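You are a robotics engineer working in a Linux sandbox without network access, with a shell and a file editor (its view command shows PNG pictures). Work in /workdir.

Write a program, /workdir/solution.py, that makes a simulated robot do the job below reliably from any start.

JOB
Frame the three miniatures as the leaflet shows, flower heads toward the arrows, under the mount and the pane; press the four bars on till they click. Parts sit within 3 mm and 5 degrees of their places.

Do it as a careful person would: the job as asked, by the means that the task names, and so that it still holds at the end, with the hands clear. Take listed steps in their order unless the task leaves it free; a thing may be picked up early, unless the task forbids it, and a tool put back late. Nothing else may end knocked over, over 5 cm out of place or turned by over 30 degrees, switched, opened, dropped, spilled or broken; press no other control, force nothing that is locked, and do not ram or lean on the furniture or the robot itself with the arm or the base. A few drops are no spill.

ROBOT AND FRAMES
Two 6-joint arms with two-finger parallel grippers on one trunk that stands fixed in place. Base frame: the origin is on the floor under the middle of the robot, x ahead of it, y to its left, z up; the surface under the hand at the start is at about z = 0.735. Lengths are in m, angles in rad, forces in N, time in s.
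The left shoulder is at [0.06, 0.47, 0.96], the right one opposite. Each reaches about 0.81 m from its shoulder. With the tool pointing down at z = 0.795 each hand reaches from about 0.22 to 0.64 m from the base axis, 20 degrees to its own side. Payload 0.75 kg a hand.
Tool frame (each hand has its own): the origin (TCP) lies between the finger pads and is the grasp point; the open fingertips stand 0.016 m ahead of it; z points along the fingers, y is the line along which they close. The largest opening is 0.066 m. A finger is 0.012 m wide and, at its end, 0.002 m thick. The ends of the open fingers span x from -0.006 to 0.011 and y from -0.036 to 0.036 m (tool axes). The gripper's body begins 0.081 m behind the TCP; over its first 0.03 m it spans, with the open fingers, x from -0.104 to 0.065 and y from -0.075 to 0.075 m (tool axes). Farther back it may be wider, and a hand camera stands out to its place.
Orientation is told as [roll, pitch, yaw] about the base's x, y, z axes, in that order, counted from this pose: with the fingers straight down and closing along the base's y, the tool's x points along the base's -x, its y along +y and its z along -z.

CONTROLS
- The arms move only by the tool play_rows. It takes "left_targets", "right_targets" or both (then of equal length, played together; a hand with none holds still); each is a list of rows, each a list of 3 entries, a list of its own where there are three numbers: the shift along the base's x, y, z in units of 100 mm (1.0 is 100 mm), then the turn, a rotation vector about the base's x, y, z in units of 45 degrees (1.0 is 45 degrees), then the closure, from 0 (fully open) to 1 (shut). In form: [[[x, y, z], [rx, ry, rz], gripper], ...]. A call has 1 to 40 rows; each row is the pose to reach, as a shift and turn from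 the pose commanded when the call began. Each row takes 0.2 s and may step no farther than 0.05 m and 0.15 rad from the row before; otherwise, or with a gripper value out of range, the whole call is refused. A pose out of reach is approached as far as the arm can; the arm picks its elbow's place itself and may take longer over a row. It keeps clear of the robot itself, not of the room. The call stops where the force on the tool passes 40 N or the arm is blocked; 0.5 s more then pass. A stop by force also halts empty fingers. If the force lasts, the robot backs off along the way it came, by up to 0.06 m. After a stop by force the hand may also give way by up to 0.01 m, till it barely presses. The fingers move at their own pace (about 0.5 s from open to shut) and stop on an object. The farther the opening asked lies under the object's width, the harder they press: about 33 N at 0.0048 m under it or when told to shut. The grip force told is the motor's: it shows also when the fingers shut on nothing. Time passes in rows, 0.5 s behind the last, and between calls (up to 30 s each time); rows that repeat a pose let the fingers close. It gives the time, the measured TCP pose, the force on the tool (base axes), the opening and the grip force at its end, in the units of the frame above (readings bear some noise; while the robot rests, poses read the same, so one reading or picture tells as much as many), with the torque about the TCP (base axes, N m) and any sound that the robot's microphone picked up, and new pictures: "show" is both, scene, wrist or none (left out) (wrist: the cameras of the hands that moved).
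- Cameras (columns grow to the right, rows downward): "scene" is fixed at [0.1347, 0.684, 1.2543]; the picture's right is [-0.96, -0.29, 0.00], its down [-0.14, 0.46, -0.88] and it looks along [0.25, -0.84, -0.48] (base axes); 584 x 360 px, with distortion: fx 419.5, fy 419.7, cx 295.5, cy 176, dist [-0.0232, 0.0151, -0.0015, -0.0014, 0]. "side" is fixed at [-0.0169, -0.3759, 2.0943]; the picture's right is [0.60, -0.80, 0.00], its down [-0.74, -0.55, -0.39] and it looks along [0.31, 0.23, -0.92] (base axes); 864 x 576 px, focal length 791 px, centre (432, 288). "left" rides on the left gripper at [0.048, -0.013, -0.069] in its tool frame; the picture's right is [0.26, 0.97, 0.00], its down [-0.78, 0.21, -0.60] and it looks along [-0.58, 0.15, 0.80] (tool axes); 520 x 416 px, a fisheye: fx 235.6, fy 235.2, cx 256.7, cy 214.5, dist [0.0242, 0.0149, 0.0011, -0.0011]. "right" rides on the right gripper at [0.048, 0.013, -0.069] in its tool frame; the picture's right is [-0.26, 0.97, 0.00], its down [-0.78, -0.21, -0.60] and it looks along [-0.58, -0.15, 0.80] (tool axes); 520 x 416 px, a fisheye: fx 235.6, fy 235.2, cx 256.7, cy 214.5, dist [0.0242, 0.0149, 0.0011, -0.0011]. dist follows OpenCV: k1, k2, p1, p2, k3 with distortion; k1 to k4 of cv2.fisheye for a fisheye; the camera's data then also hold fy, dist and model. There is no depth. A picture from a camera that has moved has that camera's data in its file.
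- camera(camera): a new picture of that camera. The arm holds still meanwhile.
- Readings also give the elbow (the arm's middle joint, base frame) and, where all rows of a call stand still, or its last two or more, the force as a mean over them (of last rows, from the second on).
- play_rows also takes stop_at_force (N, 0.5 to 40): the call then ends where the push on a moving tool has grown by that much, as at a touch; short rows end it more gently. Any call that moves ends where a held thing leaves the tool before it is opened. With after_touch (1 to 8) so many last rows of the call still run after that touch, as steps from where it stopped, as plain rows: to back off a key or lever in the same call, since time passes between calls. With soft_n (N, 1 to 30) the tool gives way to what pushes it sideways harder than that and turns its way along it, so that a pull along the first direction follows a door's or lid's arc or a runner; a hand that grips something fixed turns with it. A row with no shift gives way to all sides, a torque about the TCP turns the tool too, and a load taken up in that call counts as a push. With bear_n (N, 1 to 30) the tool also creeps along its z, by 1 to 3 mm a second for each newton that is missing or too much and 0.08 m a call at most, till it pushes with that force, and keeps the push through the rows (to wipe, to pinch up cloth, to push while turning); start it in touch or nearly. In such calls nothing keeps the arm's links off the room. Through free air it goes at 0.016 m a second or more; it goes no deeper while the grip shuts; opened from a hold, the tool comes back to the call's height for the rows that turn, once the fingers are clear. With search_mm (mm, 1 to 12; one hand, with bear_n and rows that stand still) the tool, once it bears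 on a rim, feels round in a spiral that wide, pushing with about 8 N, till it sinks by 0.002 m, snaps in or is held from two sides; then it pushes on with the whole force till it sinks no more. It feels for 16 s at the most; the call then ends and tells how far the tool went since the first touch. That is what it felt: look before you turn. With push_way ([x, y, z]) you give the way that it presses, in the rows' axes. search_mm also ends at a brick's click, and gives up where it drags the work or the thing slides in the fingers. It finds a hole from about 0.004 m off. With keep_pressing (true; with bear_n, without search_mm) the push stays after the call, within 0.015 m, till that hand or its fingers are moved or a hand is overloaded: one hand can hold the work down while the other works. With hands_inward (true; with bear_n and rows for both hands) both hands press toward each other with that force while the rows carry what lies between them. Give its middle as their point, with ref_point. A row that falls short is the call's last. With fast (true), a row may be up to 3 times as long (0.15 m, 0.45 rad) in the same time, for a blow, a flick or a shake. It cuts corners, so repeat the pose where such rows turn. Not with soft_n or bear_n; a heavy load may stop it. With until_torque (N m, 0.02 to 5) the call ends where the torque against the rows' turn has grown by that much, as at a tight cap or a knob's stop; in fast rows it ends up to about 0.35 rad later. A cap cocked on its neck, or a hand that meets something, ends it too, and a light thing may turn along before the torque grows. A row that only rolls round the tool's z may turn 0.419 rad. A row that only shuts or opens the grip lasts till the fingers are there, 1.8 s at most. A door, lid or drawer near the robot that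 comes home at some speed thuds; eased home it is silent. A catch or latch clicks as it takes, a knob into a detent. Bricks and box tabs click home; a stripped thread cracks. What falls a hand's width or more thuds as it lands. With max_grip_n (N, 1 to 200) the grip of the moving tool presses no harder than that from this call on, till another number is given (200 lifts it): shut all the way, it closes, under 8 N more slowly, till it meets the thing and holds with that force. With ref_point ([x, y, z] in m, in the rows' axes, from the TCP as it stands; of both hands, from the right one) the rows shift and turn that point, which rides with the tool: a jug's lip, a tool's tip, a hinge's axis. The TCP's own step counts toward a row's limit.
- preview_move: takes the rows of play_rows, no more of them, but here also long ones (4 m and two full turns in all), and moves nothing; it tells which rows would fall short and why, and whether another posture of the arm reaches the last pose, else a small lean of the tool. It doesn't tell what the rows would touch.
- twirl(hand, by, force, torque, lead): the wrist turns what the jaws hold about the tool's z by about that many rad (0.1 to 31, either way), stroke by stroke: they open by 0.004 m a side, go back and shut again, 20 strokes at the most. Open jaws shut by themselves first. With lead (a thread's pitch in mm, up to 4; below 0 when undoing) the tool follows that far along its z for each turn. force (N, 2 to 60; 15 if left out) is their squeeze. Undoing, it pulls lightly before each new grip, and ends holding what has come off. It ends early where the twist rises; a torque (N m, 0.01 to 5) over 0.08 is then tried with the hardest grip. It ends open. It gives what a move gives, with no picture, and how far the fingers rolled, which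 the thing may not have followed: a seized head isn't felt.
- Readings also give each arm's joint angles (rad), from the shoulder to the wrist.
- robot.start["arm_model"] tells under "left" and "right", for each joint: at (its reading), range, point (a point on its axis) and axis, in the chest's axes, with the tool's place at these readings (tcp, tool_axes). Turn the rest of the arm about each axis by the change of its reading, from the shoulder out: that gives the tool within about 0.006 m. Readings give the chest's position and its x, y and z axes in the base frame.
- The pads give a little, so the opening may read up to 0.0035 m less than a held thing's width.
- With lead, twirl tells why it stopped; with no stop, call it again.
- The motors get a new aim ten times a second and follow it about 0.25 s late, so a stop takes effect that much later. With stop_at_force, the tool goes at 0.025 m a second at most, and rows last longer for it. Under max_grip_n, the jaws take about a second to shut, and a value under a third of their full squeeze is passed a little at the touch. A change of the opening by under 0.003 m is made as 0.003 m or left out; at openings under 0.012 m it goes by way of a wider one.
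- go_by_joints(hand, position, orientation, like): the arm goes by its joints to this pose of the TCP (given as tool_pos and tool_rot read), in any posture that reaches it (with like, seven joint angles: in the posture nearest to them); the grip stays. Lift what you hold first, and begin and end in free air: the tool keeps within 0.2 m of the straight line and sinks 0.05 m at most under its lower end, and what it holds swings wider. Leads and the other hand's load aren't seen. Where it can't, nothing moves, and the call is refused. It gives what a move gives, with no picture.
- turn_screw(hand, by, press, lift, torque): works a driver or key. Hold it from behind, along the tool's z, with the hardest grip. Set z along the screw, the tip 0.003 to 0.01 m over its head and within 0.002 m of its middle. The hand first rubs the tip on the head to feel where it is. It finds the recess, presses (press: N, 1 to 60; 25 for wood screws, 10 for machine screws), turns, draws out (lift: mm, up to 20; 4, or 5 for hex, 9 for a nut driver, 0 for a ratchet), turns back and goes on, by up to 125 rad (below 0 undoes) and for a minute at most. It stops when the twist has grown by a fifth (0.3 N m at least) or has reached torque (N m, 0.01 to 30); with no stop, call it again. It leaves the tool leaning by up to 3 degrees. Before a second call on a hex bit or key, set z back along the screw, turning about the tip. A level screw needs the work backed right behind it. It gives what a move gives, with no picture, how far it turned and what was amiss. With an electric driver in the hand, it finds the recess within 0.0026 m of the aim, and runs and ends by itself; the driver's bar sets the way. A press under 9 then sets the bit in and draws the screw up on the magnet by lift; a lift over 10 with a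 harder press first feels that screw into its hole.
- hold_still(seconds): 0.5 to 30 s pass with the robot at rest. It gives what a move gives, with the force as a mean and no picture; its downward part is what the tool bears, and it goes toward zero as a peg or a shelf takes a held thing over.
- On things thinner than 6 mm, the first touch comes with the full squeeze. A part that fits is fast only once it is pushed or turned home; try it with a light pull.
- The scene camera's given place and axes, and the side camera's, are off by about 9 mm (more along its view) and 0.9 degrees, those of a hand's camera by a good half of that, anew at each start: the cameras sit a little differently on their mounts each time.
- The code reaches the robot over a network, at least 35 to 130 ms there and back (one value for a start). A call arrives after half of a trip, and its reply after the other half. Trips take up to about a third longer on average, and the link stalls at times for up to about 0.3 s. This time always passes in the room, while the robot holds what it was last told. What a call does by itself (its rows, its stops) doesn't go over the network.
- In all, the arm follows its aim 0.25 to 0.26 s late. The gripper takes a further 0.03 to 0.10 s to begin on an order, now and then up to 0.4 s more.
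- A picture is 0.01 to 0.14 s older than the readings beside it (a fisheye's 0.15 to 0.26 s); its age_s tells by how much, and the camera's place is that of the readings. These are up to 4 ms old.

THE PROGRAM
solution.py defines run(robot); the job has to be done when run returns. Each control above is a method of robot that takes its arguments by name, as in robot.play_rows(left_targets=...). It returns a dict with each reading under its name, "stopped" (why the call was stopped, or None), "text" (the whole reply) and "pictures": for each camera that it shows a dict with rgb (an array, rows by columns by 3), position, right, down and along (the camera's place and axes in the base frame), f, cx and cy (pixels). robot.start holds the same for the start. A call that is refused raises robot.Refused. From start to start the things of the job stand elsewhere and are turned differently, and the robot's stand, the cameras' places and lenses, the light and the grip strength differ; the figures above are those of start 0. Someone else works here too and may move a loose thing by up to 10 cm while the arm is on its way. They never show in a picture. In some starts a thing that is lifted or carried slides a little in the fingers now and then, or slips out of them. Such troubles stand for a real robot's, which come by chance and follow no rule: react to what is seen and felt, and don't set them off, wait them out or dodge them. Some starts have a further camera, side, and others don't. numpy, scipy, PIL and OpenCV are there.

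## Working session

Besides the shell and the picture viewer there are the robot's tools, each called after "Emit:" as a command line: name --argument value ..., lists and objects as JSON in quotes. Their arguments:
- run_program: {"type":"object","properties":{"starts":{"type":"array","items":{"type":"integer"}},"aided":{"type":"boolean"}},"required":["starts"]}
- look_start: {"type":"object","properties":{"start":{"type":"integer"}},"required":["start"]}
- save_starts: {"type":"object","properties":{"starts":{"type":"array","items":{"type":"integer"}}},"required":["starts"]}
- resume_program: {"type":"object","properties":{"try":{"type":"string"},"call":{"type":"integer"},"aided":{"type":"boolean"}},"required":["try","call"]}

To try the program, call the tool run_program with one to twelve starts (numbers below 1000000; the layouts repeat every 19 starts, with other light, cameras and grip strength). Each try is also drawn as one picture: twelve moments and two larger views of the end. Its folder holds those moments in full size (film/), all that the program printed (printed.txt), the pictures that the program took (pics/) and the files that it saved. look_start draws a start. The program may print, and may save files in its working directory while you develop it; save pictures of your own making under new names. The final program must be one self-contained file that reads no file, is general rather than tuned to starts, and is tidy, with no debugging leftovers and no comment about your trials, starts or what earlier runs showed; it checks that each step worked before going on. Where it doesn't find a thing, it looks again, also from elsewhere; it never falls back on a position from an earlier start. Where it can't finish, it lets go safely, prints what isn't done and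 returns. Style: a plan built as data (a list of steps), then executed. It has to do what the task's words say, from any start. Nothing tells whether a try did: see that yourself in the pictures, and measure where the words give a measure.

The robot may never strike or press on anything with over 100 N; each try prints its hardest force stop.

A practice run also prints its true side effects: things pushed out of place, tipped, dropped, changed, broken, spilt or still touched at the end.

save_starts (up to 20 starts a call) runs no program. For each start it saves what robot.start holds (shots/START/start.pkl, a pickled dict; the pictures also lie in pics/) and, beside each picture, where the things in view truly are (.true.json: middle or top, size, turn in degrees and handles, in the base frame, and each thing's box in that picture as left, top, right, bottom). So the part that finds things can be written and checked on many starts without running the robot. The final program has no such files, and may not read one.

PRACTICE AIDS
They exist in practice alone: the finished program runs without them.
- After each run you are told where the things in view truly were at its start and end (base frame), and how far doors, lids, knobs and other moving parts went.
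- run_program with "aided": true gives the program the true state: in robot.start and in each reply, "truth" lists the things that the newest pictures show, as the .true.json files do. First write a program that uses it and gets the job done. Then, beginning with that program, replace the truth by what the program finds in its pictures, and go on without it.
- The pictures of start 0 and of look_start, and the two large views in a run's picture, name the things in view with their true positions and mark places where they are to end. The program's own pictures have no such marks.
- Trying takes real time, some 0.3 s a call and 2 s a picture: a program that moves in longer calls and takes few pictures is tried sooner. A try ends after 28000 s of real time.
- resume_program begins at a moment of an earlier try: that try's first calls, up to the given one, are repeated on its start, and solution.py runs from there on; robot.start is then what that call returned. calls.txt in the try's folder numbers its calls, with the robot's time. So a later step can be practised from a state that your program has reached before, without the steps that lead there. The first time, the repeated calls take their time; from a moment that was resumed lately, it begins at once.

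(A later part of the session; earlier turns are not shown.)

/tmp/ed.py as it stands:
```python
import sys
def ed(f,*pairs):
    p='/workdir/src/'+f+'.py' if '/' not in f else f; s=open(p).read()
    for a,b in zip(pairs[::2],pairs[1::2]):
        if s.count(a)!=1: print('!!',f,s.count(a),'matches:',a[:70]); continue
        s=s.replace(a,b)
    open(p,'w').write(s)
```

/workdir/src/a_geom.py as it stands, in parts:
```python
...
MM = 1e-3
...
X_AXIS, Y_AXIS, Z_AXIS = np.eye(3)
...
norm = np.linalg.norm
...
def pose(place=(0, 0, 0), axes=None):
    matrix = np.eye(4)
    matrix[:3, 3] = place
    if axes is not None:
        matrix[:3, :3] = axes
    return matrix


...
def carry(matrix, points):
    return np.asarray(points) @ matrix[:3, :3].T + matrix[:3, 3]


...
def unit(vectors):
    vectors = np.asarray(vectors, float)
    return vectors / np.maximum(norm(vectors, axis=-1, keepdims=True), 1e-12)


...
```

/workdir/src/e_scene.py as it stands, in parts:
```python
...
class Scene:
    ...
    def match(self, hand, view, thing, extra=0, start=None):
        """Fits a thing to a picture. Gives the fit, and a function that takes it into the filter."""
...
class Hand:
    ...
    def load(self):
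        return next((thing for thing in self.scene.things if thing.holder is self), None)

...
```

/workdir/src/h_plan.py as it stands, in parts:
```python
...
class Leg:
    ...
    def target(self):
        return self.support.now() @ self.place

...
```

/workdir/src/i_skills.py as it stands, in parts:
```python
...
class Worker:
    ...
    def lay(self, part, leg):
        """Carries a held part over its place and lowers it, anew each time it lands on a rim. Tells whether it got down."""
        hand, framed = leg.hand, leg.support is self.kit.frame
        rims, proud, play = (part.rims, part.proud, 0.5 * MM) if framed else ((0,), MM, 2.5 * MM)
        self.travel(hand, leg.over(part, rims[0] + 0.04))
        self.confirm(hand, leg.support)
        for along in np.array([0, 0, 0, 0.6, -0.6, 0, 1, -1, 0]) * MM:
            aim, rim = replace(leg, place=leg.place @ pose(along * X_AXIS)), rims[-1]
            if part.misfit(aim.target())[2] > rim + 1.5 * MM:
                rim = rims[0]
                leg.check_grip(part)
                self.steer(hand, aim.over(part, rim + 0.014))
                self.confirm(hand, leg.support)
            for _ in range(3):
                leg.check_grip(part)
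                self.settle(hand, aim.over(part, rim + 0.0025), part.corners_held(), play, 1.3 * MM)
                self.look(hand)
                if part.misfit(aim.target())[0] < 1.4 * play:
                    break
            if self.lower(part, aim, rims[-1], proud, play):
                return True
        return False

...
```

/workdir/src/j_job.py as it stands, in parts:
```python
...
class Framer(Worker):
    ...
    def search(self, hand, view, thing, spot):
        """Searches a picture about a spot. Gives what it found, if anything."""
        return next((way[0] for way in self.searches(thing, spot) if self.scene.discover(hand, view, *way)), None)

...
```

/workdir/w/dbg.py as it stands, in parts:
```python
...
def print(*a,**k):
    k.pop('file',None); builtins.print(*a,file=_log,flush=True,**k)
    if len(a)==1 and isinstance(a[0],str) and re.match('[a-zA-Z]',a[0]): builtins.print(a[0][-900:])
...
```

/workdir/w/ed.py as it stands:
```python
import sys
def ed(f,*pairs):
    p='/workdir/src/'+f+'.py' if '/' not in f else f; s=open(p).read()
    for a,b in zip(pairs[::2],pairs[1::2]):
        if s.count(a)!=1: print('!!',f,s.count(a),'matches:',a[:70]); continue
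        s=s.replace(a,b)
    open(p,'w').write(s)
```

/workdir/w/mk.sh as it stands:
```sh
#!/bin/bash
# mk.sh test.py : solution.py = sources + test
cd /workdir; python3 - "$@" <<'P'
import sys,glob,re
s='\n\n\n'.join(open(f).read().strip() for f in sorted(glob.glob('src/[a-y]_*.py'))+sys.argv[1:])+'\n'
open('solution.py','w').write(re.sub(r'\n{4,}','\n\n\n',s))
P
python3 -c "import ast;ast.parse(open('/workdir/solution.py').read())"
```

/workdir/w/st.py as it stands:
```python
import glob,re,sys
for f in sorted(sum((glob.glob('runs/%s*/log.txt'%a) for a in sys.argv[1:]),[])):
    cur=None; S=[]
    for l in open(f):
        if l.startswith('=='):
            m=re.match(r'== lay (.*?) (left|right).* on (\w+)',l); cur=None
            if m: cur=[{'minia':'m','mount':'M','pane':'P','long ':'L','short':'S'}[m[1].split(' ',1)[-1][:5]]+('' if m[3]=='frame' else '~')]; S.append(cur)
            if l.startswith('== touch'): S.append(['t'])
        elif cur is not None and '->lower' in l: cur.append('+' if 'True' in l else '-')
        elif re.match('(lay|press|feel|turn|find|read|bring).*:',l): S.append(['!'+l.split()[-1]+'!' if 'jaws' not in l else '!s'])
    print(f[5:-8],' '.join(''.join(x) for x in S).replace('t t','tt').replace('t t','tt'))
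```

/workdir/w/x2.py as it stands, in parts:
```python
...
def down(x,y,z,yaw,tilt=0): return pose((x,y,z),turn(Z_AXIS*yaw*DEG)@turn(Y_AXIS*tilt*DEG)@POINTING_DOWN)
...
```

View /workdir/w/a.png

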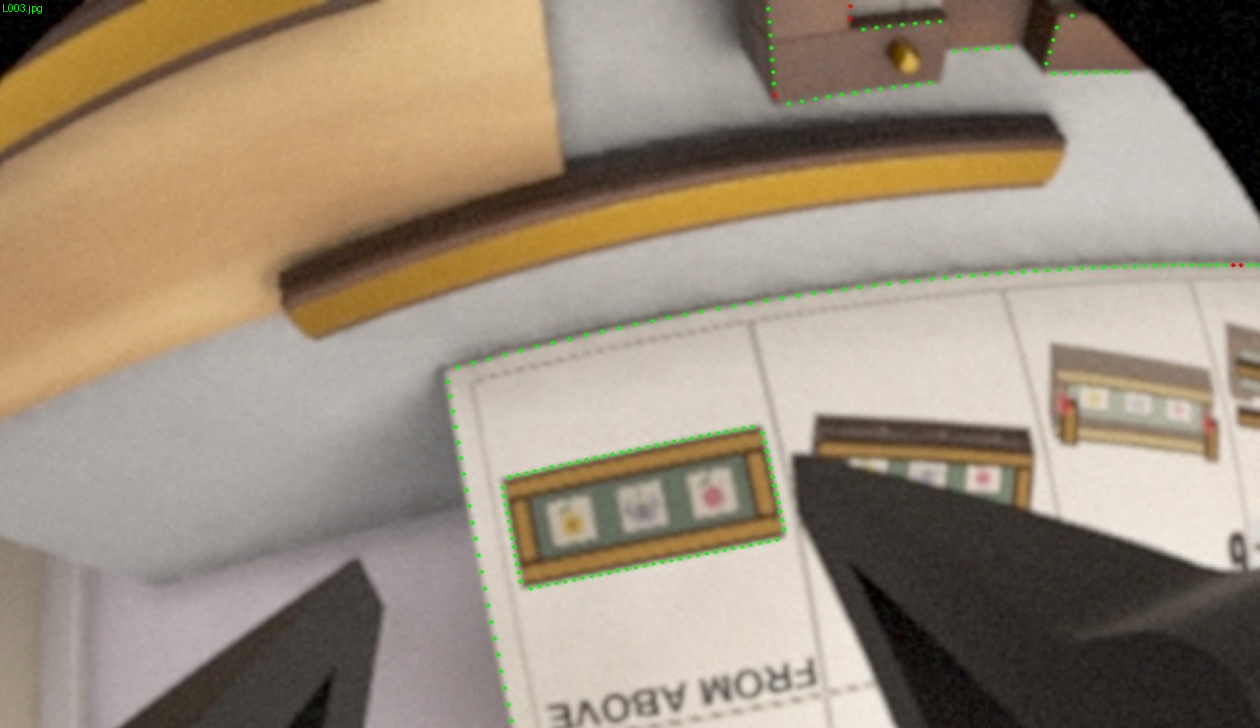

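```bash
cd /workdir; cat > w/sb.py <<'E'
import glob,re,sys,pickle,numpy as np
inv=np.linalg.inv
for f in sorted(sum((glob.glob('runs/%s*/log.txt'%a) for a in sys.argv[1:]),[])):
    cur=None; out=[]
    for l in open(f):
        if l.startswith('=='):
            if cur: print(head,' '.join(out))
            m=re.match(r'== lay (\w+ short bar) (left|right) grip \[(.*?)\] lean (\S+).* on frame',l); cur=m; out=[]; seq=[]
        elif cur and l.startswith(' L'):
            d=pickle.load(open(f[:-7]+'L%03d.pkl'%int(l.split()[0][1:]),'rb'))
            if cur[1] not in d['things'] or d['things'][cur[1]][1]!='hand': continue
            F=d['things']['frame'][0]; p=inv(F)@d['things'][cur[1]][0]; t=inv(F)@d['tool']; sg=np.sign(t[1,0])
            x=re.search(r'short\S*?x(0\.\d)',l); seq.append((p[1,3]*sg*1e3,p[2,3]*1e3-25,x and x[1]))
            g=(t[:3,3]+t[:3,:3]@[.0038,0,.016]-p[:3,3])[1]*sg*1e3
            head='%s %s %s u%+d off%+3.0f lean%3s sg%+d:'%(f[5:8]+f[14:-8],cur[1][0],cur[2][0],np.sign(p[0,3]),g,cur[4],sg)
        elif cur and '->lower' in l:
            above=[s for s in seq if s[1]>12.0]; 
            end=seq[-1]
            k=[i for i,s in enumerate(seq) if s[1]<13.6]
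            a=seq[k[0]-1] if k and k[0] else seq[0]; b=seq[k[0]] if k else seq[-1]
            out.append('%+.1f/%+.1f>%.0f%s'%(a[0],b[0],end[1],'OK' if 'True' in l else '') if a[1]>12 else '(%.0f%s)'%(end[1],'OK' if 'True' in l else '')); seq=[]
E
python3 w/sb.py 015 016 017 021 025 | grep '>' | cut -c1-200
```

```text
01560 f r u+1 off -0 lean -0 sg-1: +1.7/+0.4>2OK
01560 s r u-1 off -5 lean 20 sg+1: -0.4/+0.5>2OK
01562 f r u+1 off +5 lean 11 sg-1: +0.1/+0.1>2OK
01562 s r u-1 off -3 lean 25 sg+1: +0.4/+0.0>3OK
01564 f l u-1 off +0 lean -1 sg+1: -0.3/-0.5>2OK
01564 s r u+1 off -5 lean 11 sg+1: +3.3/-0.2>2OK
01567 f r u+1 off -1 lean -5 sg-1: -0.7/-0.2>1OK
01567 s l u-1 off -2 lean  6 sg-1: -0.6/-0.5>2OK
01569 f r u+1 off -0 lean  1 sg+1: -1.0/-0.1>2OK
01569 s r u-1 off -4 lean 25 sg+1: -0.3/+0.2>1OK
01676 f r u+1 off -0 lean  1 sg-1: -0.0/-0.6>13 -0.1/+0.1>1OK
01676 s r u-1 off -5 lean 24 sg+1: -0.4/-0.3>1OK
01692 f r u+1 off -0 lean 11 sg+1: +0.0/+0.2>13 +0.5/+1.3>13 +1.0/+0.8>13 +1.5/+1.1>13 +0.7/+1.9>12 +1.1/+1.1>12 -0.1/+0.0>12 +1.6/+1.3>11 -1.2/-0.8>11
01692 f r u+1 off -1 lean 10 sg+1: +0.3/-0.5>1OK
01692 s l u-1 off -4 lean 21 sg+1: -0.5/+0.8>13 +0.4/+0.1>2OK
01778 f r u+1 off +0 lean  0 sg-1: +0.0/-1.8>13 -0.3/-3.3>14 -1.6/-1.1>12 -0.1/-1.0>12 -0.9/-0.2>1OK
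01778 s r u-1 off -1 lean 16 sg+1: -4.8/+1.2>15 +0.6/+0.7>14 -0.4/+0.7>13 -0.2/-0.5>1OK
01782 f r u+1 off -9 lean 21 sg+1: +1.4/+1.7>13
01782 f r u+1 off -8 lean 18 sg+1: +0.6/+2.4>11
01782 f r u+1 off-11 lean 18 sg+1: +1.2/-3.3>13 +1.2/+0.9>15
01782 f r u+1 off -9 lean 20 sg+1: -1.0/+1.2>15
01782 f r u+1 off -6 lean 19 sg+1: +1.4/-0.4>14 -2.0/+0.5>14 +0.0/+1.2>3OK
01782 s l u-1 off -7 lean 31 sg+1: -1.1/+1.6>14 +0.2/+0.3>2OK
01784 f r u+1 off -3 lean 11 sg+1: +1.7/+2.2>12 +0.1/+0.3>12 +1.4/+0.9>12 +1.1/-0.3>4 (9) (7) (6) (2OK)
01784 s l u-1 off -1 lean  1 sg+1: +0.1/-0.2>1OK
01789 f r u+1 off -1 lean  0 sg+1: +0.2/-0.4>2OK
01789 s l u-1 off -2 lean 10 sg+1: -0.4/+0.5>1OK
01793 f r u+1 off +1 lean  1 sg+1: -0.4/+0.0>12 -0.0/+0.8>12 +1.1/+3.5>12
01793 f r u+1 off +1 lean -5 sg+1: +0.3/-1.0>1OK
01793 s r u-1 off -2 lean 16 sg+1: -0.0/-0.1>2OK
01794 f l u-1 off +0 lean  6 sg+1: +0.4/-0.5>2OK
02187 f r u+1 off -1 lean  1 sg-1: +0.4/+0.3>1OK
02187 s l u-1 off -6 lean 36 sg+1: -0.2/-0.6>1OK
02194 f l u-1 off +1 lean  8 sg+1: +0.2/+0.8>13 +0.3/+0.3>13 +0.5/+0.4>13 -0.0/+1.6>12 +0.3/-1.0>1OK
02194 s r u+1 off -4 lean 15 sg+1: -0.1/+0.2>13 -0.2/+0.7>4
02194 s r u+1 off -4 lean 18 sg+1: +0.3/+0.8>2OK
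025104 f r u+1 off +6 lean 20 sg+1: -0.2/+0.3>2OK
025104 s l u-1 off -5 lean 16 sg+1: -0.4/-0.1>2OK
025109 f l u-1 off +0 lean  0 sg-1: -0.3/-0.9>12 -0.1/-0.4>9 (12)
025109 f l u-1 off +0 lean  6 sg+1: -0.0/+0.5>12 +0.9/+0.5>2OK
025109 s r u+1 off -7 lean 20 sg+1: -0.2/-0.2>2OK
025110 f l u-1 off -6 lean  6 sg-1: -0.2/-0.4>13 -0.2/-0.3>10 -0.4/+0.3>11 +0.4/-0.5>11 -1.0/-1.2>10 (9) (9) (9) (9)
025110 f l u-1 off -5 lean 16 sg-1: -0.1/-0.7>13 -0.4/-0.6>13 -0.1/-0.5>12 +0.2/+0.8>11 -0.5/-1.0>12 +0.6/+0.1>9 (9) (10) (9)
025110 f l u-1 off -5 lean 23 sg+1: +0.2/-0.7>1OK
025110 s r u+1 off -1 lean  6 sg+1: +1.7/+1.2>14 +0.0/+0.5>2OK
02580 f r u+1 off -1 lean  6 sg+1: +0.8/+1.0>13 +1.2/+0.8>12 +0.5/+0.1>12 +1.0/+0.6>12 +0.5/+0.5>11 +1.4/+0.5>11 +0.2/+3.6>12 +1.7/+0.9>12 -0.9/-0.7>1OK
02580 s l u-1 off -3 lean 20 sg+1: -0.0/+0.5>2OK
02596 f r u+1 off -0 lean  2 sg-1: -0.9/-2.9>16 -0.1/+0.6>12 +0.2/-0.9>11 +0.5/-0.5>11 -0.5/-0.5>11 +0.3/+3.9>11
02596 f r u+1 off -1 lean -4 sg-1: +0.5/-1.0>13 -0.1/-1.6>14 +0.4/-0.9>12 +0.2/-0.8>11 -0.7/-1.9>2OK
02596 s r u-1 off -6 lean 30 sg+1: +0.2/-0.6>5 (1OK)
02599 f r u+1 off -2 lean  5 sg+1: +1.6/+0.9>13 -0.2/-1.1>1OK
02599 s l u-1 off -3 lean 19 sg+1: -0.6/+0.4>2OK
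```

```bash
cd /workdir; cat > w/sb2.py <<'E'
import glob,re,sys,pickle,numpy as np,collections
inv=np.linalg.inv; np.set_printoptions(precision=2,suppress=True,linewidth=200)
R=collections.defaultdict(list)
RIM={'minia':(13.8,5.6),'mount':(19.8,5.2),'pane':(21.8,3.2),'long ':(25,6),'short':(25,12.6)}
for f in sorted(sum((glob.glob('runs/%s*/log.txt'%a) for a in sys.argv[1:]),[])):
    cur=None
    for l in open(f):
        if l.startswith('=='):
            cur=re.match(r'== lay (.*?) (left|right) grip \[(.*?)\] lean (\S+).* on frame',l); seq=[]
        elif cur and l.startswith(' L'):
            d=pickle.load(open(f[:-7]+'L%03d.pkl'%int(l.split()[0][1:]),'rb'))
            if cur[1] not in d['things'] or d['things'][cur[1]][1]!='hand': continue
            kind=cur[1].split(' ',1)[-1][:5]; F=d['things']['frame'][0]; P=d['things'][cur[1]][0]; p=(inv(F)@P)[:3,3]*1e3
            seats={'minia':[(-60,0),(0,0),(60,0)],'long ':[(0,37),(0,-37)],'short':[(102,0),(-102,0)]}.get(kind,[(0,0)])
            e=min((p[:2]-s for s in np.array(seats)),key=np.linalg.norm); r=P[:2,3]-(.06,.47 if cur[2]=='left' else -.47); r=F[:2,:2].T@r/np.linalg.norm(r)
            tx=(inv(F)@d['tool'])[:2,0]; tx/=np.linalg.norm(tx)
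            seq.append((e,p[2]-sum(RIM[kind]),r,tx))
        elif cur and '->lower' in l:
            k=[i for i,s in enumerate(seq) if s[1]<.8]
            if k and k[0]:
                a,b=seq[k[0]-1],seq[k[0]]; ok=seq[-1][1]<-3 or 'True' in l
                R[kind].append([ok,*a[0],*b[0],(b[0]-a[0])@a[2],np.cross([*a[2],0],[*(b[0]-a[0]),0])[2]*(1 if cur[2]=='left' else -1),b[0]@a[3],b[0]@a[2]])
            seq=[]
print('n ok | a uv, b uv, drift radial, tangential, b toolx, b radial')
for k,v in R.items():
    v=np.array(v)
    for ok in(1,0):
        w=v[v[:,0]==ok][:,1:]
        if len(w): print(k,ok,len(w),np.median(w,0),(np.percentile(w,84,0)-np.percentile(w,16,0))/2)
E
python3 w/sb2.py 021 025; python3 w/sb2.py 015 016 017
```

```text
n ok | a uv, b uv, drift radial, tangential, b toolx, b radial
minia 1 23 [ 0.04  0.15  0.07  0.42 -0.34  0.22 -0.1   0.08] [0.4  0.37 0.52 0.48 0.63 0.33 0.55 0.64]
minia 0 14 [-0.01  0.03 -0.18  0.4   0.7  -0.09  0.49  0.84] [0.18 0.39 0.9  0.41 0.79 0.55 0.8  0.67]
mount 1 8 [-0.03 -0.06  0.27  0.61  0.39 -0.03 -0.09  0.41] [0.33 0.33 0.47 0.73 0.54 0.36 0.3  0.74]
mount 0 3 [0.34 0.26 0.   0.81 0.37 0.16 0.   0.56] [0.27 0.1  0.49 0.37 0.7  0.13 0.49 0.6 ]
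pane 1 8 [ 0.1   0.12  0.12 -0.09 -0.28 -0.21 -0.04 -0.16] [0.34 0.61 0.66 0.39 0.61 0.19 0.66 0.43]
pane 0 6 [ 0.23 -0.17  0.88  0.12  0.64 -0.15  0.87  0.93] [0.28 0.5  0.24 0.79 1.06 0.49 0.6  0.34]
long  1 17 [-0.08  0.04 -0.03  0.16  0.11  0.05  0.02  0.07] [0.32 0.37 0.34 0.33 0.66 0.28 0.35 0.48]
long  0 4 [ 0.04  0.29  0.42  0.21 -0.06  0.14 -0.42 -0.23] [0.23 0.16 0.31 0.31 0.38 0.13 0.31 0.41]
short 1 19 [ 0.03 -0.15 -0.02 -0.1   0.18  0.06 -0.1  -0.09] [0.34 0.36 0.4  0.65 0.69 0.42 0.64 0.74]
short 0 34 [-0.06  0.22  0.22  0.58  0.38  0.05  0.24  0.85] [0.46 0.59 0.89 0.4  0.95 0.36 0.86 0.48]
n ok | a uv, b uv, drift radial, tangential, b toolx, b radial
minia 1 41 [ 0.15  0.08 -0.09 -0.02 -0.49 -0.06 -0.26 -0.41] [0.5  0.42 0.61 0.64 0.8  0.5  0.6  0.74]
minia 0 23 [0.16 0.08 0.24 1.01 0.34 0.11 0.59 1.08] [0.6  0.8  1.01 0.81 1.49 0.24 0.68 0.81]
mount 1 14 [ 0.21  0.16  0.02 -0.21  0.15 -0.15  0.02  0.17] [0.29 0.48 0.86 0.64 0.92 0.56 0.57 0.93]
mount 0 6 [ 0.1   0.53 -0.43  0.33 -0.3  -0.29  0.49  0.66] [0.83 0.61 0.7  0.92 0.9  0.39 0.59 0.94]
pane 1 12 [ 0.31  0.19  0.19 -0.02 -0.12 -0.02 -0.01  0.18] [0.36 0.32 0.57 0.44 0.82 0.28 0.57 0.69]
pane 0 8 [ 0.2  -0.02  0.7   0.96  0.37 -0.02  0.54  1.04] [0.4  0.85 0.6  0.88 1.02 0.56 0.74 1.12]
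long  1 26 [ 0.01  0.26  0.02 -0.08 -0.27  0.01 -0.03 -0.07] [0.42 0.37 0.66 0.42 0.78 0.4  0.66 0.77]
long  0 2 [-0.51  0.68 -0.44  0.26 -0.33 -0.22  0.44  0.46] [0.02 0.47 0.15 0.52 0.16 0.11 0.15 0.49]
short 1 25 [-0.07  0.13 -0.08 -0.11 -0.26 -0.02 -0.16 -0.1 ] [0.59 0.49 0.43 0.4  0.95 0.51 0.41 0.45]
short 0 24 [-0.19  0.59 -0.41  0.85  0.23  0.06  0.74  0.85] [0.62 0.77 0.59 0.91 1.22 0.51 1.17 0.87]
```

```bash
cd /workdir; cat >> w/sb2.py <<'E'
for k,v in R.items():
    v=np.array(v); w=v[v[:,0]==0]
    print(k,'stall radial',np.sort(w[:,8]).round(1))
    a=v[:,8]-v[:,5]
    print('   success by start offset:',[(lo,int(((a>=lo)&(a<hi)).sum()),round(v[(a>=lo)&(a<hi),0].mean(),2)) for lo,hi in((-2,-.4),(-.4,-.1),(-.1,.2),(.2,.5),(.5,2))])
E
python3 w/sb2.py 015 016 017 021 025 2>/dev/null| tail -n +12 | sed 's/np.float64//g'
```

```text
minia stall radial [-2.9 -1.9 -1.  -0.2 -0.2 -0.   0.2  0.2  0.2  0.4  0.4  0.5  0.5  0.5  0.6  0.8  0.8  0.8  0.9  0.9  1.   1.1  1.1  1.1  1.2  1.3  1.3  1.4  1.4  1.5  1.5  1.6  1.6  1.7  2.   2.1  2.4]
   success by start offset: [(-2, 6, (0.83)), (-0.4, 25, (0.6)), (-0.1, 24, (0.67)), (0.2, 18, (0.56)), (0.5, 21, (0.71))]
mount stall radial [-1.8 -0.5 -0.1  0.4  0.6  0.9  1.   1.4  1.7]
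   success by start offset: [(-2, 4, (0.75)), (-0.4, 4, (1.0)), (-0.1, 8, (0.75)), (0.2, 6, (0.83)), (0.5, 8, (0.5))]
pane stall radial [-0.8 -0.4 -0.3  0.6  0.7  0.9  1.   1.   1.   1.1  1.4  1.5  2.1  2.5]
   success by start offset: [(-2, 2, (0.5)), (-0.4, 7, (0.29)), (-0.1, 8, (0.75)), (0.2, 7, (0.57)), (0.5, 8, (0.88))]
long  stall radial [-0.7 -0.3 -0.3 -0.1  0.7  1.2]
   success by start offset: [(-2, 4, (0.75)), (-0.4, 8, (1.0)), (-0.1, 16, (0.88)), (0.2, 11, (0.82)), (0.5, 9, (0.89))]
short stall radial [-3.2 -2.5 -1.1 -0.7 -0.3 -0.2 -0.1 -0.1  0.2  0.3  0.3  0.4  0.5  0.5  0.5  0.6  0.6  0.6  0.6  0.7  0.7  0.7  0.7  0.7  0.8  0.8  0.8  0.8  0.8  0.9  0.9  0.9  0.9  0.9  1.   1.   1.   1.   1.
  1.1  1.1  1.2  1.2  1.3  1.3  1.4  1.4  1.4  1.6  1.7  1.7  1.9  2.   2.   2.2  2.9  2.9  4.2]
   success by start offset: [(-2, 12, (0.67)), (-0.4, 16, (0.62)), (-0.1, 22, (0.41)), (0.2, 17, (0.59)), (0.5, 30, (0.2))]
```

```bash
cd /workdir/w; python3 - <<'E'
from ed import ed
ed('i_skills','''        """Carries a held part over its place and lowers it, anew each time it lands on a rim. Tells whether it got down."""
''','''        """Carries a held part over its place and lowers it, anew each time it lands on a rim. Tells whether it got down.

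        A sinking hand tends to stray away from its shoulder, so it aims a little short.
        """
''','''        for along in np.array([0, 0, 0, 0.6, -0.6, 0, 1, -1, 0]) * MM:
            aim, rim = replace(leg, place=leg.place @ pose(along * X_AXIS)), rims[-1]
''','''        short = 0.4 * MM * unit(carry(inv(leg.target()), hand.chain.shoulder) * (1, 1, 0))
        for along in np.array([0, 0, 0, 0.6, -0.6, 0, 1, -1, 0]) * MM:
            aim, rim = replace(leg, place=leg.place @ pose(short + along * X_AXIS)), rims[-1]
''')
E
cd ..; w/mk.sh w/dbg.py
```

```text
(no output)
```

Emit:
run_program --starts '[114,117,119,120,122,124,125,126,127,130,116,131]' --aided true

```text
start 114: the program ran to its end; ended at 837 s after 747 calls; force stops 0; side effects: none; picture: runs/026_start114/film.png
truly, at the start (base frame, m): triple picture frame middle [0.453, -0.128, 0.751], turned -82.0 degrees; pink cosmos miniature middle [0.368, 0.078, 0.749], turned -83.0 degrees; purple agapanthus miniature middle [0.348, 0.237, 0.749], turned -83.0 degrees; yellow daisy miniature middle [0.358, 0.157, 0.749], turned -83.0 degrees; green window mount middle [0.442, 0.168, 0.75], turned -83.0 degrees; clear pane middle [0.532, 0.179, 0.75], turned -83.0 degrees; long frame bar middle [0.557, -0.261, 0.746], turned -92.0 degrees; long frame bar middle [0.454, -0.428, 0.747], turned -97.0 degrees; short frame bar middle [0.684, -0.451, 0.741], turned -102.0 degrees; short frame bar middle [0.338, -0.13, 0.741], turned 25.0 degrees; leaflet middle [0.672, -0.135, 0.882], turned -90.0 degrees; board for frame bars middle [0.429, -0.425, 0.738], turned -97.0 degrees; board for pictures middle [0.442, 0.168, 0.742], turned -83.0 degrees
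truly, at the end (base frame, m): triple picture frame middle [0.454, -0.127, 0.751], turned -82.0 degrees; pink cosmos miniature middle [0.447, -0.067, 0.752], turned -82.0 degrees; purple agapanthus miniature middle [0.454, -0.127, 0.752], turned -83.0 degrees; yellow daisy miniature middle [0.463, -0.187, 0.752], turned -82.0 degrees; green window mount middle [0.455, -0.126, 0.756], turned -82.0 degrees; clear pane middle [0.453, -0.127, 0.758], turned -82.0 degrees; long frame bar middle [0.491, -0.122, 0.767], turned -82.0 degrees; long frame bar middle [0.418, -0.132, 0.767], turned -82.0 degrees; short frame bar middle [0.441, -0.026, 0.767], turned -82.0 degrees; short frame bar middle [0.468, -0.228, 0.767], turned 98.0 degrees; board for frame bars middle [0.429, -0.425, 0.738], turned -97.0 degrees; board for pictures middle [0.442, 0.168, 0.742], turned -83.0 degrees
lay the purple miniature in: the purple miniature is not where it was
lay the pane in: the pane slipped out of the left hand
Done.
robot time 837 real 1275 cpu 137 looks 189

start 117: the program ran to its end; ended at 908 s after 796 calls; force stops 0; side effects: none; picture: runs/026_start117/film.png
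truly, at the start (base frame, m): triple picture frame middle [0.52, -0.135, 0.751], turned -90.0 degrees; pink cosmos miniature middle [0.403, 0.057, 0.749], turned -86.0 degrees; purple agapanthus miniature middle [0.392, 0.217, 0.749], turned -86.0 degrees; yellow daisy miniature middle [0.397, 0.137, 0.749], turned -86.0 degrees; green window mount middle [0.482, 0.143, 0.75], turned -86.0 degrees; clear pane middle [0.572, 0.15, 0.75], turned -86.0 degrees; long frame bar middle [0.574, -0.42, 0.747], turned -89.0 degrees; long frame bar middle [0.514, -0.42, 0.747], turned -89.0 degrees; short frame bar middle [0.613, -0.191, 0.741], turned 80.0 degrees; short frame bar middle [0.408, -0.098, 0.741], turned 149.0 degrees; board for pictures middle [0.482, 0.143, 0.742], turned -86.0 degrees; board for frame bars middle [0.489, -0.42, 0.738], turned -89.0 degrees; leaflet middle [0.722, -0.135, 0.882], turned -90.0 degrees
truly, at the end (base frame, m): triple picture frame middle [0.522, -0.134, 0.751], turned -90.0 degrees; pink cosmos miniature middle [0.522, -0.074, 0.752], turned -90.0 degrees; purple agapanthus miniature middle [0.522, -0.134, 0.752], turned -90.0 degrees; yellow daisy miniature middle [0.521, -0.195, 0.752], turned -90.0 degrees; green window mount middle [0.521, -0.134, 0.756], turned -90.0 degrees; clear pane middle [0.522, -0.134, 0.758], turned -90.0 degrees; long frame bar middle [0.559, -0.134, 0.767], turned -90.0 degrees; long frame bar middle [0.485, -0.134, 0.767], turned -90.0 degrees; short frame bar middle [0.522, -0.032, 0.767], turned 89.0 degrees; short frame bar middle [0.522, -0.236, 0.767], turned 89.0 degrees; board for frame bars middle [0.489, -0.42, 0.738], turned -89.0 degrees
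lay the purple miniature in: the purple miniature slipped out of the right hand
lay the purple miniature in: the purple miniature lies otherwise than it seemed from afar
Done.
robot time 908 real 1424 cpu 160 looks 235

start 119: the program ran to its end; ended at 728 s after 625 calls; force stops 0; side effects: none; picture: runs/026_start119/film.png
truly, at the start (base frame, m): triple picture frame middle [0.412, -0.073, 0.751], turned -91.0 degrees; pink cosmos miniature middle [0.31, 0.134, 0.749], turned -94.0 degrees; purple agapanthus miniature middle [0.322, 0.293, 0.749], turned -94.0 degrees; yellow daisy miniature middle [0.316, 0.214, 0.749], turned -94.0 degrees; green window mount middle [0.401, 0.207, 0.75], turned -94.0 degrees; clear pane middle [0.491, 0.2, 0.75], turned -94.0 degrees; long frame bar middle [0.244, -0.378, 0.741], turned 89.0 degrees; long frame bar middle [0.425, -0.37, 0.747], turned -90.0 degrees; short frame bar middle [0.532, -0.37, 0.745], turned -172.0 degrees; short frame bar middle [0.364, -0.287, 0.747], turned -81.0 degrees; board for pictures middle [0.401, 0.207, 0.742], turned -94.0 degrees; leaflet middle [0.615, -0.081, 0.882], turned -89.0 degrees; board for frame bars middle [0.4, -0.37, 0.738], turned -90.0 degrees; leaflet middle [0.624, -0.315, 1.417], turned -90.0 degrees
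truly, at the end (base frame, m): triple picture frame middle [0.414, -0.07, 0.751], turned -92.0 degrees; pink cosmos miniature middle [0.415, -0.009, 0.752], turned -92.0 degrees; purple agapanthus miniature middle [0.413, -0.069, 0.752], turned -91.0 degrees; yellow daisy miniature middle [0.411, -0.13, 0.752], turned -92.0 degrees; green window mount middle [0.414, -0.07, 0.756], turned -92.0 degrees; clear pane middle [0.413, -0.071, 0.758], turned -92.0 degrees; long frame bar middle [0.451, -0.071, 0.767], turned -92.0 degrees; long frame bar middle [0.377, -0.069, 0.767], turned -92.0 degrees; short frame bar middle [0.417, 0.032, 0.767], turned 89.0 degrees; short frame bar middle [0.411, -0.172, 0.767], turned 88.0 degrees; board for frame bars middle [0.4, -0.37, 0.738], turned -90.0 degrees; board for pictures middle [0.401, 0.207, 0.742], turned -94.0 degrees
lay the second short bar in: the second short bar is not where it was
Done.
robot time 728 real 1293 cpu 158 looks 191

start 120: the program ran to its end; ended at 1105 s after 1013 calls; force stops 0; side effects: none; picture: runs/026_start120/film.png
truly, at the start (base frame, m): triple picture frame middle [0.501, -0.076, 0.751], turned -96.0 degrees; pink cosmos miniature middle [0.428, 0.127, 0.749], turned -86.0 degrees; purple agapanthus miniature middle [0.416, 0.287, 0.749], turned -86.0 degrees; yellow daisy miniature middle [0.422, 0.207, 0.749], turned -86.0 degrees; green window mount middle [0.507, 0.213, 0.75], turned -86.0 degrees; clear pane middle [0.597, 0.22, 0.75], turned -86.0 degrees; long frame bar middle [0.604, -0.431, 0.747], turned -127.0 degrees; long frame bar middle [0.508, -0.378, 0.747], turned -92.0 degrees; short frame bar middle [0.403, -0.395, 0.747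], turned -131.0 degrees; short frame bar middle [0.604, -0.156, 0.741], turned 101.0 degrees; board for pictures middle [0.507, 0.213, 0.742], turned -86.0 degrees; board for frame bars middle [0.484, -0.377, 0.738], turned -92.0 degrees; leaflet middle [0.722, -0.085, 0.882], turned -90.0 degrees
truly, at the end (base frame, m): triple picture frame middle [0.499, -0.074, 0.751], turned -95.0 degrees; pink cosmos miniature middle [0.503, -0.015, 0.752], turned -95.0 degrees; purple agapanthus miniature middle [0.498, -0.074, 0.752], turned -95.0 degrees; yellow daisy miniature middle [0.494, -0.133, 0.752], turned -95.0 degrees; green window mount middle [0.498, -0.074, 0.756], turned -95.0 degrees; clear pane middle [0.498, -0.073, 0.758], turned -95.0 degrees; long frame bar middle [0.536, -0.077, 0.767], turned -95.0 degrees; long frame bar middle [0.462, -0.071, 0.767], turned 85.0 degrees; short frame bar middle [0.507, 0.028, 0.767], turned -95.0 degrees; short frame bar middle [0.491, -0.175, 0.767], turned 86.0 degrees; board for frame bars middle [0.483, -0.377, 0.738], turned -92.0 degrees; board for pictures middle [0.507, 0.213, 0.742], turned -86.0 degrees
lay the purple miniature in: the purple miniature moved as the fingers came down
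lay the yellow miniature in: the yellow miniature is not where it was
lay the mount in: the mount slid in the jaws
lay the mount in: the mount slid in the jaws
Done.
robot time 1104 real 1811 cpu 212 looks 293

start 122: the program ran to its end; ended at 1910 s after 1380 calls; force stops 0; side effects: none; picture: runs/026_start122/film.png
truly, at the start (base frame, m): triple picture frame middle [0.395, 0.066, 0.751], turned -88.0 degrees; pink cosmos miniature middle [0.308, 0.275, 0.749], turned -85.0 degrees; purple agapanthus miniature middle [0.293, 0.435, 0.749], turned -85.0 degrees; yellow daisy miniature middle [0.301, 0.355, 0.749], turned -85.0 degrees; green window mount middle [0.385, 0.363, 0.75], turned -85.0 degrees; clear pane middle [0.475, 0.371, 0.75], turned -85.0 degrees; long frame bar middle [0.248, -0.218, 0.741], turned 92.0 degrees; long frame bar middle [0.425, -0.22, 0.747], turned -90.0 degrees; short frame bar middle [0.48, -0.104, 0.747], turned -123.0 degrees; short frame bar middle [0.498, -0.198, 0.747], turned 100.0 degrees; board for pictures middle [0.385, 0.363, 0.742], turned -85.0 degrees; leaflet middle [0.622, 0.065, 0.882], turned -90.0 degrees; board for frame bars middle [0.4, -0.22, 0.738], turned -90.0 degrees
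truly, at the end (base frame, m): triple picture frame middle [0.413, 0.049, 0.751], turned -89.0 degrees; pink cosmos miniature middle [0.412, 0.108, 0.752], turned -89.0 degrees; purple agapanthus miniature middle [0.414, 0.048, 0.752], turned -89.0 degrees; yellow daisy miniature middle [0.415, -0.012, 0.752], turned -88.0 degrees; green window mount middle [0.412, 0.05, 0.756], turned 91.0 degrees; clear pane middle [0.415, 0.051, 0.761], turned 90.0 degrees; long frame bar middle [0.278, 0.059, 0.741], turned -90.0 degrees; long frame bar middle [0.425, -0.22, 0.747], turned -90.0 degrees; short frame bar middle [0.48, -0.104, 0.747], turned -123.0 degrees; short frame bar middle [0.498, -0.198, 0.747], turned 100.0 degrees; board for pictures middle [0.385, 0.363, 0.742], turned -85.0 degrees; board for frame bars middle [0.4, -0.22, 0.738], turned -90.0 degrees
lay the pane in: the pane moved as the fingers came down
lay the pane in: there is no place to put the pane down
lay the pane in: there is no place to put the pane down
lay the pane in: the pane slid in the jaws
lay the pane in: there is no way to bring the pane to its place
lay the first long bar in: the right hand stopped: it could not reach its goal
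lay the first long bar in: the right hand stopped: it could not reach its goal
lay the first long bar in: the right hand stopped: it could not reach its goal
lay the first long bar in: the right hand stopped: it could not reach its goal
lay the first long bar in: the right hand stopped: it could not reach its goal
lay the first long bar in: the frame is not where it was
find the frame: not found: frame
find the frame: not found: frame
find the frame: not found: frame
Not done: find the frame; lay the first long bar in; press the first long bar on; lay the second long bar in; press the second long bar on; lay the first short bar in; press the first short bar on; lay the second short bar in; press the second short bar on
robot time 1910 real 3536 cpu 512 looks 372

start 124: the program ran to its end; ended at 915 s after 702 calls; force stops 2, the hardest at 48 N; side effects: none; picture: runs/026_start124/film.png
truly, at the start (base frame, m): triple picture frame middle [0.361, 0.064, 0.751], turned -94.0 degrees; pink cosmos miniature middle [0.23, 0.281, 0.749], turned -96.0 degrees; purple agapanthus miniature middle [0.247, 0.44, 0.749], turned -96.0 degrees; yellow daisy miniature middle [0.239, 0.36, 0.749], turned -96.0 degrees; green window mount middle [0.323, 0.352, 0.75], turned -96.0 degrees; clear pane middle [0.413, 0.342, 0.75], turned -96.0 degrees; long frame bar middle [0.519, -0.287, 0.745], turned -63.0 degrees; long frame bar middle [0.373, -0.238, 0.747], turned -88.0 degrees; short frame bar middle [0.459, 0.014, 0.741], turned -16.0 degrees; short frame bar middle [0.322, -0.175, 0.747], turned -33.0 degrees; board for pictures middle [0.323, 0.352, 0.742], turned -96.0 degrees; leaflet middle [0.559, 0.083, 0.882], turned -90.0 degrees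; board for frame bars middle [0.349, -0.239, 0.738], turned -88.0 degrees; leaflet middle [0.574, -0.165, 1.417], turned -90.0 degrees
truly, at the end (base frame, m): triple picture frame middle [0.364, 0.059, 0.751], turned -95.0 degrees; pink cosmos miniature middle [0.369, 0.12, 0.752], turned -95.0 degrees; purple agapanthus miniature middle [0.364, 0.06, 0.752], turned -94.0 degrees; yellow daisy miniature middle [0.359, -0.001, 0.752], turned -95.0 degrees; green window mount middle [0.364, 0.06, 0.756], turned -95.0 degrees; clear pane middle [0.364, 0.059, 0.758], turned -95.0 degrees; long frame bar middle [0.401, 0.056, 0.767], turned -95.0 degrees; long frame bar middle [0.327, 0.062, 0.767], turned 85.0 degrees; short frame bar middle [0.373, 0.161, 0.767], turned 85.0 degrees; short frame bar middle [0.356, -0.042, 0.767], turned -95.0 degrees; board for pictures middle [0.323, 0.352, 0.742], turned -96.0 degrees; board for frame bars middle [0.349, -0.239, 0.738], turned -88.0 degrees
lay the purple miniature in: the left hand stopped: stopped in row 18 (left hand): the force on the tool passed its limit at 48 N (the readings are from after the stop); the commanded pose is now the measured one
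lay the purple miniature in: the left hand stopped: stopped in row 3 (left hand): the force on the tool passed its limit at 46 N (the readings are from after the stop); the commanded pose is now the measured one
lay the yellow miniature in: the yellow miniature slipped out of the left hand
lay the yellow miniature in: the yellow miniature slipped out of the left hand
lay the yellow miniature in: the yellow miniature lies otherwise than it seemed from afar
lay the second short bar in: the second short bar slid in the jaws
Done.
robot time 915 real 1576 cpu 266 looks 216

start 125: the program ran to its end; ended at 1041 s after 995 calls; force stops 0; side effects: none; picture: runs/026_start125/film.png
truly, at the start (base frame, m): triple picture frame middle [0.491, -0.13, 0.751], turned -107.0 degrees; pink cosmos miniature middle [0.425, 0.075, 0.749], turned -89.0 degrees; purple agapanthus miniature middle [0.422, 0.235, 0.749], turned -89.0 degrees; yellow daisy miniature middle [0.424, 0.155, 0.749], turned -89.0 degrees; green window mount middle [0.509, 0.156, 0.75], turned -89.0 degrees; clear pane middle [0.599, 0.158, 0.75], turned -89.0 degrees; long frame bar middle [0.54, -0.487, 0.747], turned 90.0 degrees; long frame bar middle [0.503, -0.422, 0.747], turned -93.0 degrees; short frame bar middle [0.442, -0.491, 0.747], turned -137.0 degrees; short frame bar middle [0.36, -0.315, 0.747], turned -126.0 degrees; board for pictures middle [0.509, 0.156, 0.742], turned -89.0 degrees; board for frame bars middle [0.478, -0.421, 0.738], turned -93.0 degrees; leaflet middle [0.716, -0.11, 0.882], turned -90.0 degrees; leaflet middle [0.724, -0.365, 1.417], turned -90.0 degrees
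truly, at the end (base frame, m): triple picture frame middle [0.49, -0.126, 0.751], turned -106.0 degrees; pink cosmos miniature middle [0.507, -0.07, 0.752], turned -106.0 degrees; purple agapanthus miniature middle [0.49, -0.127, 0.752], turned -106.0 degrees; yellow daisy miniature middle [0.473, -0.185, 0.752], turned -106.0 degrees; green window mount middle [0.49, -0.127, 0.756], turned -106.0 degrees; clear pane middle [0.49, -0.127, 0.758], turned -106.0 degrees; long frame bar middle [0.526, -0.137, 0.767], turned -106.0 degrees; long frame bar middle [0.455, -0.116, 0.767], turned -106.0 degrees; short frame bar middle [0.519, -0.029, 0.767], turned -106.0 degrees; short frame bar middle [0.462, -0.224, 0.767], turned -106.0 degrees; board for frame bars middle [0.478, -0.421, 0.738], turned -93.0 degrees
lay the purple miniature in: the purple miniature is not where it was
lay the second short bar in: the second short bar slid in the jaws
lay the second short bar in: the second short bar slid in the jaws
lay the second short bar in: the second short bar slid in the jaws
lay the second short bar in: the second short bar slid in the jaws
Done.
robot time 1041 real 1685 cpu 189 looks 297

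start 126: the program ran to its end; ended at 663 s after 581 calls; force stops 0; side effects: none; picture: runs/026_start126/film.png
truly, at the start (base frame, m): triple picture frame middle [0.445, -0.088, 0.751], turned -82.0 degrees; pink cosmos miniature middle [0.331, 0.122, 0.749], turned -87.0 degrees; purple agapanthus miniature middle [0.323, 0.281, 0.749], turned -87.0 degrees; yellow daisy miniature middle [0.327, 0.201, 0.749], turned -87.0 degrees; green window mount middle [0.412, 0.206, 0.75], turned -87.0 degrees; clear pane middle [0.501, 0.21, 0.75], turned -87.0 degrees; long frame bar middle [0.535, -0.439, 0.746], turned -172.0 degrees; long frame bar middle [0.395, -0.396, 0.747], turned -92.0 degrees; short frame bar middle [0.292, -0.054, 0.741], turned -27.0 degrees; short frame bar middle [0.321, -0.448, 0.747], turned -47.0 degrees; board for pictures middle [0.412, 0.206, 0.742], turned -87.0 degrees; leaflet middle [0.622, -0.085, 0.882], turned -90.0 degrees; board for frame bars middle [0.37, -0.395, 0.738], turned -92.0 degrees
truly, at the end (base frame, m): triple picture frame middle [0.447, -0.084, 0.751], turned -81.0 degrees; pink cosmos miniature middle [0.447, -0.085, 0.752], turned -81.0 degrees; purple agapanthus miniature middle [0.457, -0.143, 0.752], turned -81.0 degrees; yellow daisy miniature middle [0.439, -0.026, 0.752], turned -81.0 degrees; green window mount middle [0.447, -0.084, 0.756], turned -82.0 degrees; clear pane middle [0.447, -0.085, 0.758], turned -81.0 degrees; long frame bar middle [0.484, -0.079, 0.767], turned -81.0 degrees; long frame bar middle [0.411, -0.09, 0.767], turned -81.0 degrees; short frame bar middle [0.463, -0.185, 0.767], turned 98.0 degrees; short frame bar middle [0.432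, 0.017, 0.767], turned 99.0 degrees; board for frame bars middle [0.37, -0.395, 0.738], turned -92.0 degrees; board for pictures middle [0.412, 0.206, 0.742], turned -87.0 degrees
lay the first short bar in: the first short bar slid in the jaws
lay the first short bar in: the first short bar slid in the jaws
Done.
robot time 662 real 1206 cpu 155 looks 182

start 127: the program ran to its end; ended at 718 s after 650 calls; force stops 0; side effects: none; picture: runs/026_start127/film.png
truly, at the start (base frame, m): triple picture frame middle [0.464, -0.032, 0.751], turned -88.0 degrees; pink cosmos miniature middle [0.378, 0.164, 0.749], turned -81.0 degrees; purple agapanthus miniature middle [0.353, 0.322, 0.749], turned -81.0 degrees; yellow daisy miniature middle [0.365, 0.243, 0.749], turned -81.0 degrees; green window mount middle [0.449, 0.256, 0.75], turned -81.0 degrees; clear pane middle [0.538, 0.27, 0.75], turned -81.0 degrees; long frame bar middle [0.558, -0.257, 0.747], turned -87.0 degrees; long frame bar middle [0.471, -0.307, 0.747], turned -89.0 degrees; short frame bar middle [0.305, -0.121, 0.741], turned -96.0 degrees; short frame bar middle [0.28, -0.268, 0.741], turned 21.0 degrees; board for pictures middle [0.449, 0.256, 0.742], turned -81.0 degrees; board for frame bars middle [0.446, -0.307, 0.738], turned -89.0 degrees; leaflet middle [0.672, -0.035, 0.882], turned -90.0 degrees
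truly, at the end (base frame, m): triple picture frame middle [0.464, -0.031, 0.751], turned -88.0 degrees; pink cosmos miniature middle [0.462, 0.029, 0.752], turned -88.0 degrees; purple agapanthus miniature middle [0.463, -0.03, 0.752], turned -88.0 degrees; yellow daisy miniature middle [0.466, -0.091, 0.752], turned -88.0 degrees; green window mount middle [0.464, -0.03, 0.756], turned -88.0 degrees; clear pane middle [0.464, -0.031, 0.758], turned -88.0 degrees; long frame bar middle [0.501, -0.03, 0.767], turned -88.0 degrees; long frame bar middle [0.427, -0.032, 0.767], turned 92.0 degrees; short frame bar middle [0.467, -0.133, 0.767], turned -87.0 degrees; short frame bar middle [0.46, 0.071, 0.767], turned -88.0 degrees; board for frame bars middle [0.446, -0.307, 0.738], turned -89.0 degrees; board for pictures middle [0.449, 0.256, 0.742], turned -81.0 degrees
lay the second short bar in: the second short bar slid in the jaws
Done.
robot time 718 real 1290 cpu 174 looks 211

start 130: the program ran to its end; ended at 762 s after 652 calls; force stops 0; side effects: none; picture: runs/026_start130/film.png
truly, at the start (base frame, m): triple picture frame middle [0.588, -0.03, 0.751], turned -89.0 degrees; pink cosmos miniature middle [0.457, 0.164, 0.749], turned -88.0 degrees; purple agapanthus miniature middle [0.453, 0.324, 0.749], turned -88.0 degrees; yellow daisy miniature middle [0.455, 0.244, 0.749], turned -88.0 degrees; green window mount middle [0.54, 0.246, 0.75], turned -88.0 degrees; clear pane middle [0.63, 0.249, 0.75], turned -88.0 degrees; long frame bar middle [0.421, -0.139, 0.744], turned 79.0 degrees; long frame bar middle [0.575, -0.32, 0.747], turned -90.0 degrees; short frame bar middle [0.389, -0.287, 0.741], turned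 78.0 degrees; short frame bar middle [0.39, -0.375, 0.741], turned -118.0 degrees; board for pictures middle [0.54, 0.246, 0.742], turned -88.0 degrees; board for frame bars middle [0.55, -0.32, 0.738], turned -90.0 degrees; leaflet middle [0.766, -0.018, 0.882], turned -90.0 degrees
truly, at the end (base frame, m): triple picture frame middle [0.503, -0.029, 0.751], turned -89.0 degrees; pink cosmos miniature middle [0.502, 0.032, 0.752], turned -89.0 degrees; purple agapanthus miniature middle [0.503, -0.028, 0.752], turned -89.0 degrees; yellow daisy miniature middle [0.505, -0.089, 0.752], turned -89.0 degrees; green window mount middle [0.504, -0.028, 0.756], turned -89.0 degrees; clear pane middle [0.503, -0.029, 0.758], turned -89.0 degrees; long frame bar middle [0.466, -0.029, 0.767], turned -89.0 degrees; long frame bar middle [0.54, -0.028, 0.767], turned -89.0 degrees; short frame bar middle [0.505, -0.13, 0.767], turned 92.0 degrees; short frame bar middle [0.501, 0.073, 0.767], turned 91.0 degrees; board for frame bars middle [0.55, -0.32, 0.738], turned -90.0 degrees; board for pictures middle [0.54, 0.246, 0.742], turned -88.0 degrees
Done.
robot time 762 real 1314 cpu 165 looks 198

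start 116: the program ran to its end; ended at 685 s after 672 calls; force stops 0; side effects: none; picture: runs/026_start116/film.png
truly, at the start (base frame, m): triple picture frame middle [0.416, -0.122, 0.751], turned -86.0 degrees; pink cosmos miniature middle [0.306, 0.08, 0.749], turned -89.0 degrees; purple agapanthus miniature middle [0.302, 0.24, 0.749], turned -89.0 degrees; yellow daisy miniature middle [0.304, 0.16, 0.749], turned -89.0 degrees; green window mount middle [0.389, 0.162, 0.75], turned -89.0 degrees; clear pane middle [0.479, 0.164, 0.75], turned -89.0 degrees; long frame bar middle [0.553, -0.5, 0.746], turned -129.0 degrees; long frame bar middle [0.425, -0.438, 0.747], turned -93.0 degrees; short frame bar middle [0.289, -0.076, 0.741], turned -170.0 degrees; short frame bar middle [0.323, -0.3, 0.747], turned 102.0 degrees; leaflet middle [0.616, -0.132, 0.882], turned -91.0 degrees; board for pictures middle [0.389, 0.162, 0.742], turned -89.0 degrees; board for frame bars middle [0.4, -0.437, 0.738], turned -93.0 degrees
truly, at the end (base frame, m): triple picture frame middle [0.416, -0.113, 0.751], turned -86.0 degrees; pink cosmos miniature middle [0.419, -0.174, 0.752], turned -86.0 degrees; purple agapanthus miniature middle [0.416, -0.113, 0.752], turned -86.0 degrees; yellow daisy miniature middle [0.412, -0.054, 0.752], turned -86.0 degrees; green window mount middle [0.416, -0.113, 0.756], turned -86.0 degrees; clear pane middle [0.415, -0.114, 0.758], turned -86.0 degrees; long frame bar middle [0.453, -0.111, 0.767], turned -86.0 degrees; long frame bar middle [0.379, -0.116, 0.767], turned -86.0 degrees; short frame bar middle [0.423, -0.215, 0.767], turned -86.0 degrees; short frame bar middle [0.409, -0.011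, 0.767], turned -86.0 degrees; board for frame bars middle [0.4, -0.437, 0.738], turned -93.0 degrees; board for pictures middle [0.389, 0.162, 0.742], turned -89.0 degrees
Done.
robot time 685 real 1269 cpu 142 looks 199

start 131: the program ran to its end; ended at 677 s after 626 calls; force stops 0; side effects: none; picture: runs/026_start131/film.png
truly, at the start (base frame, m): triple picture frame middle [0.434, -0.127, 0.751], turned -98.0 degrees; pink cosmos miniature middle [0.317, 0.076, 0.749], turned -86.0 degrees; purple agapanthus miniature middle [0.306, 0.236, 0.749], turned -86.0 degrees; yellow daisy miniature middle [0.312, 0.156, 0.749], turned -86.0 degrees; green window mount middle [0.396, 0.161, 0.75], turned -86.0 degrees; clear pane middle [0.486, 0.167, 0.75], turned -86.0 degrees; long frame bar middle [0.484, -0.416, 0.747], turned -93.0 degrees; long frame bar middle [0.424, -0.412, 0.747], turned -93.0 degrees; short frame bar middle [0.594, -0.455, 0.741], turned -163.0 degrees; short frame bar middle [0.289, -0.09, 0.741], turned 135.0 degrees; leaflet middle [0.614, -0.131, 0.882], turned -89.0 degrees; board for frame bars middle [0.4, -0.411, 0.738], turned -93.0 degrees; board for pictures middle [0.396, 0.161, 0.742], turned -86.0 degrees
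truly, at the end (base frame, m): triple picture frame middle [0.438, -0.124, 0.751], turned -98.0 degrees; pink cosmos miniature middle [0.445, -0.064, 0.752], turned -98.0 degrees; purple agapanthus miniature middle [0.438, -0.123, 0.752], turned -98.0 degrees; yellow daisy miniature middle [0.43, -0.183, 0.752], turned -98.0 degrees; green window mount middle [0.437, -0.124, 0.756], turned -98.0 degrees; clear pane middle [0.437, -0.125, 0.758], turned -98.0 degrees; long frame bar middle [0.474, -0.129, 0.767], turned -98.0 degrees; long frame bar middle [0.401, -0.119, 0.767], turned -98.0 degrees; short frame bar middle [0.452, -0.023, 0.767], turned 82.0 degrees; short frame bar middle [0.423, -0.225, 0.767], turned -98.0 degrees; board for frame bars middle [0.4, -0.411, 0.738], turned -93.0 degrees; board for pictures middle [0.396, 0.161, 0.742], turned -86.0 degrees
lay the first short bar in: the first short bar slid in the jaws
Done.
robot time 677 real 1139 cpu 126 looks 185
```

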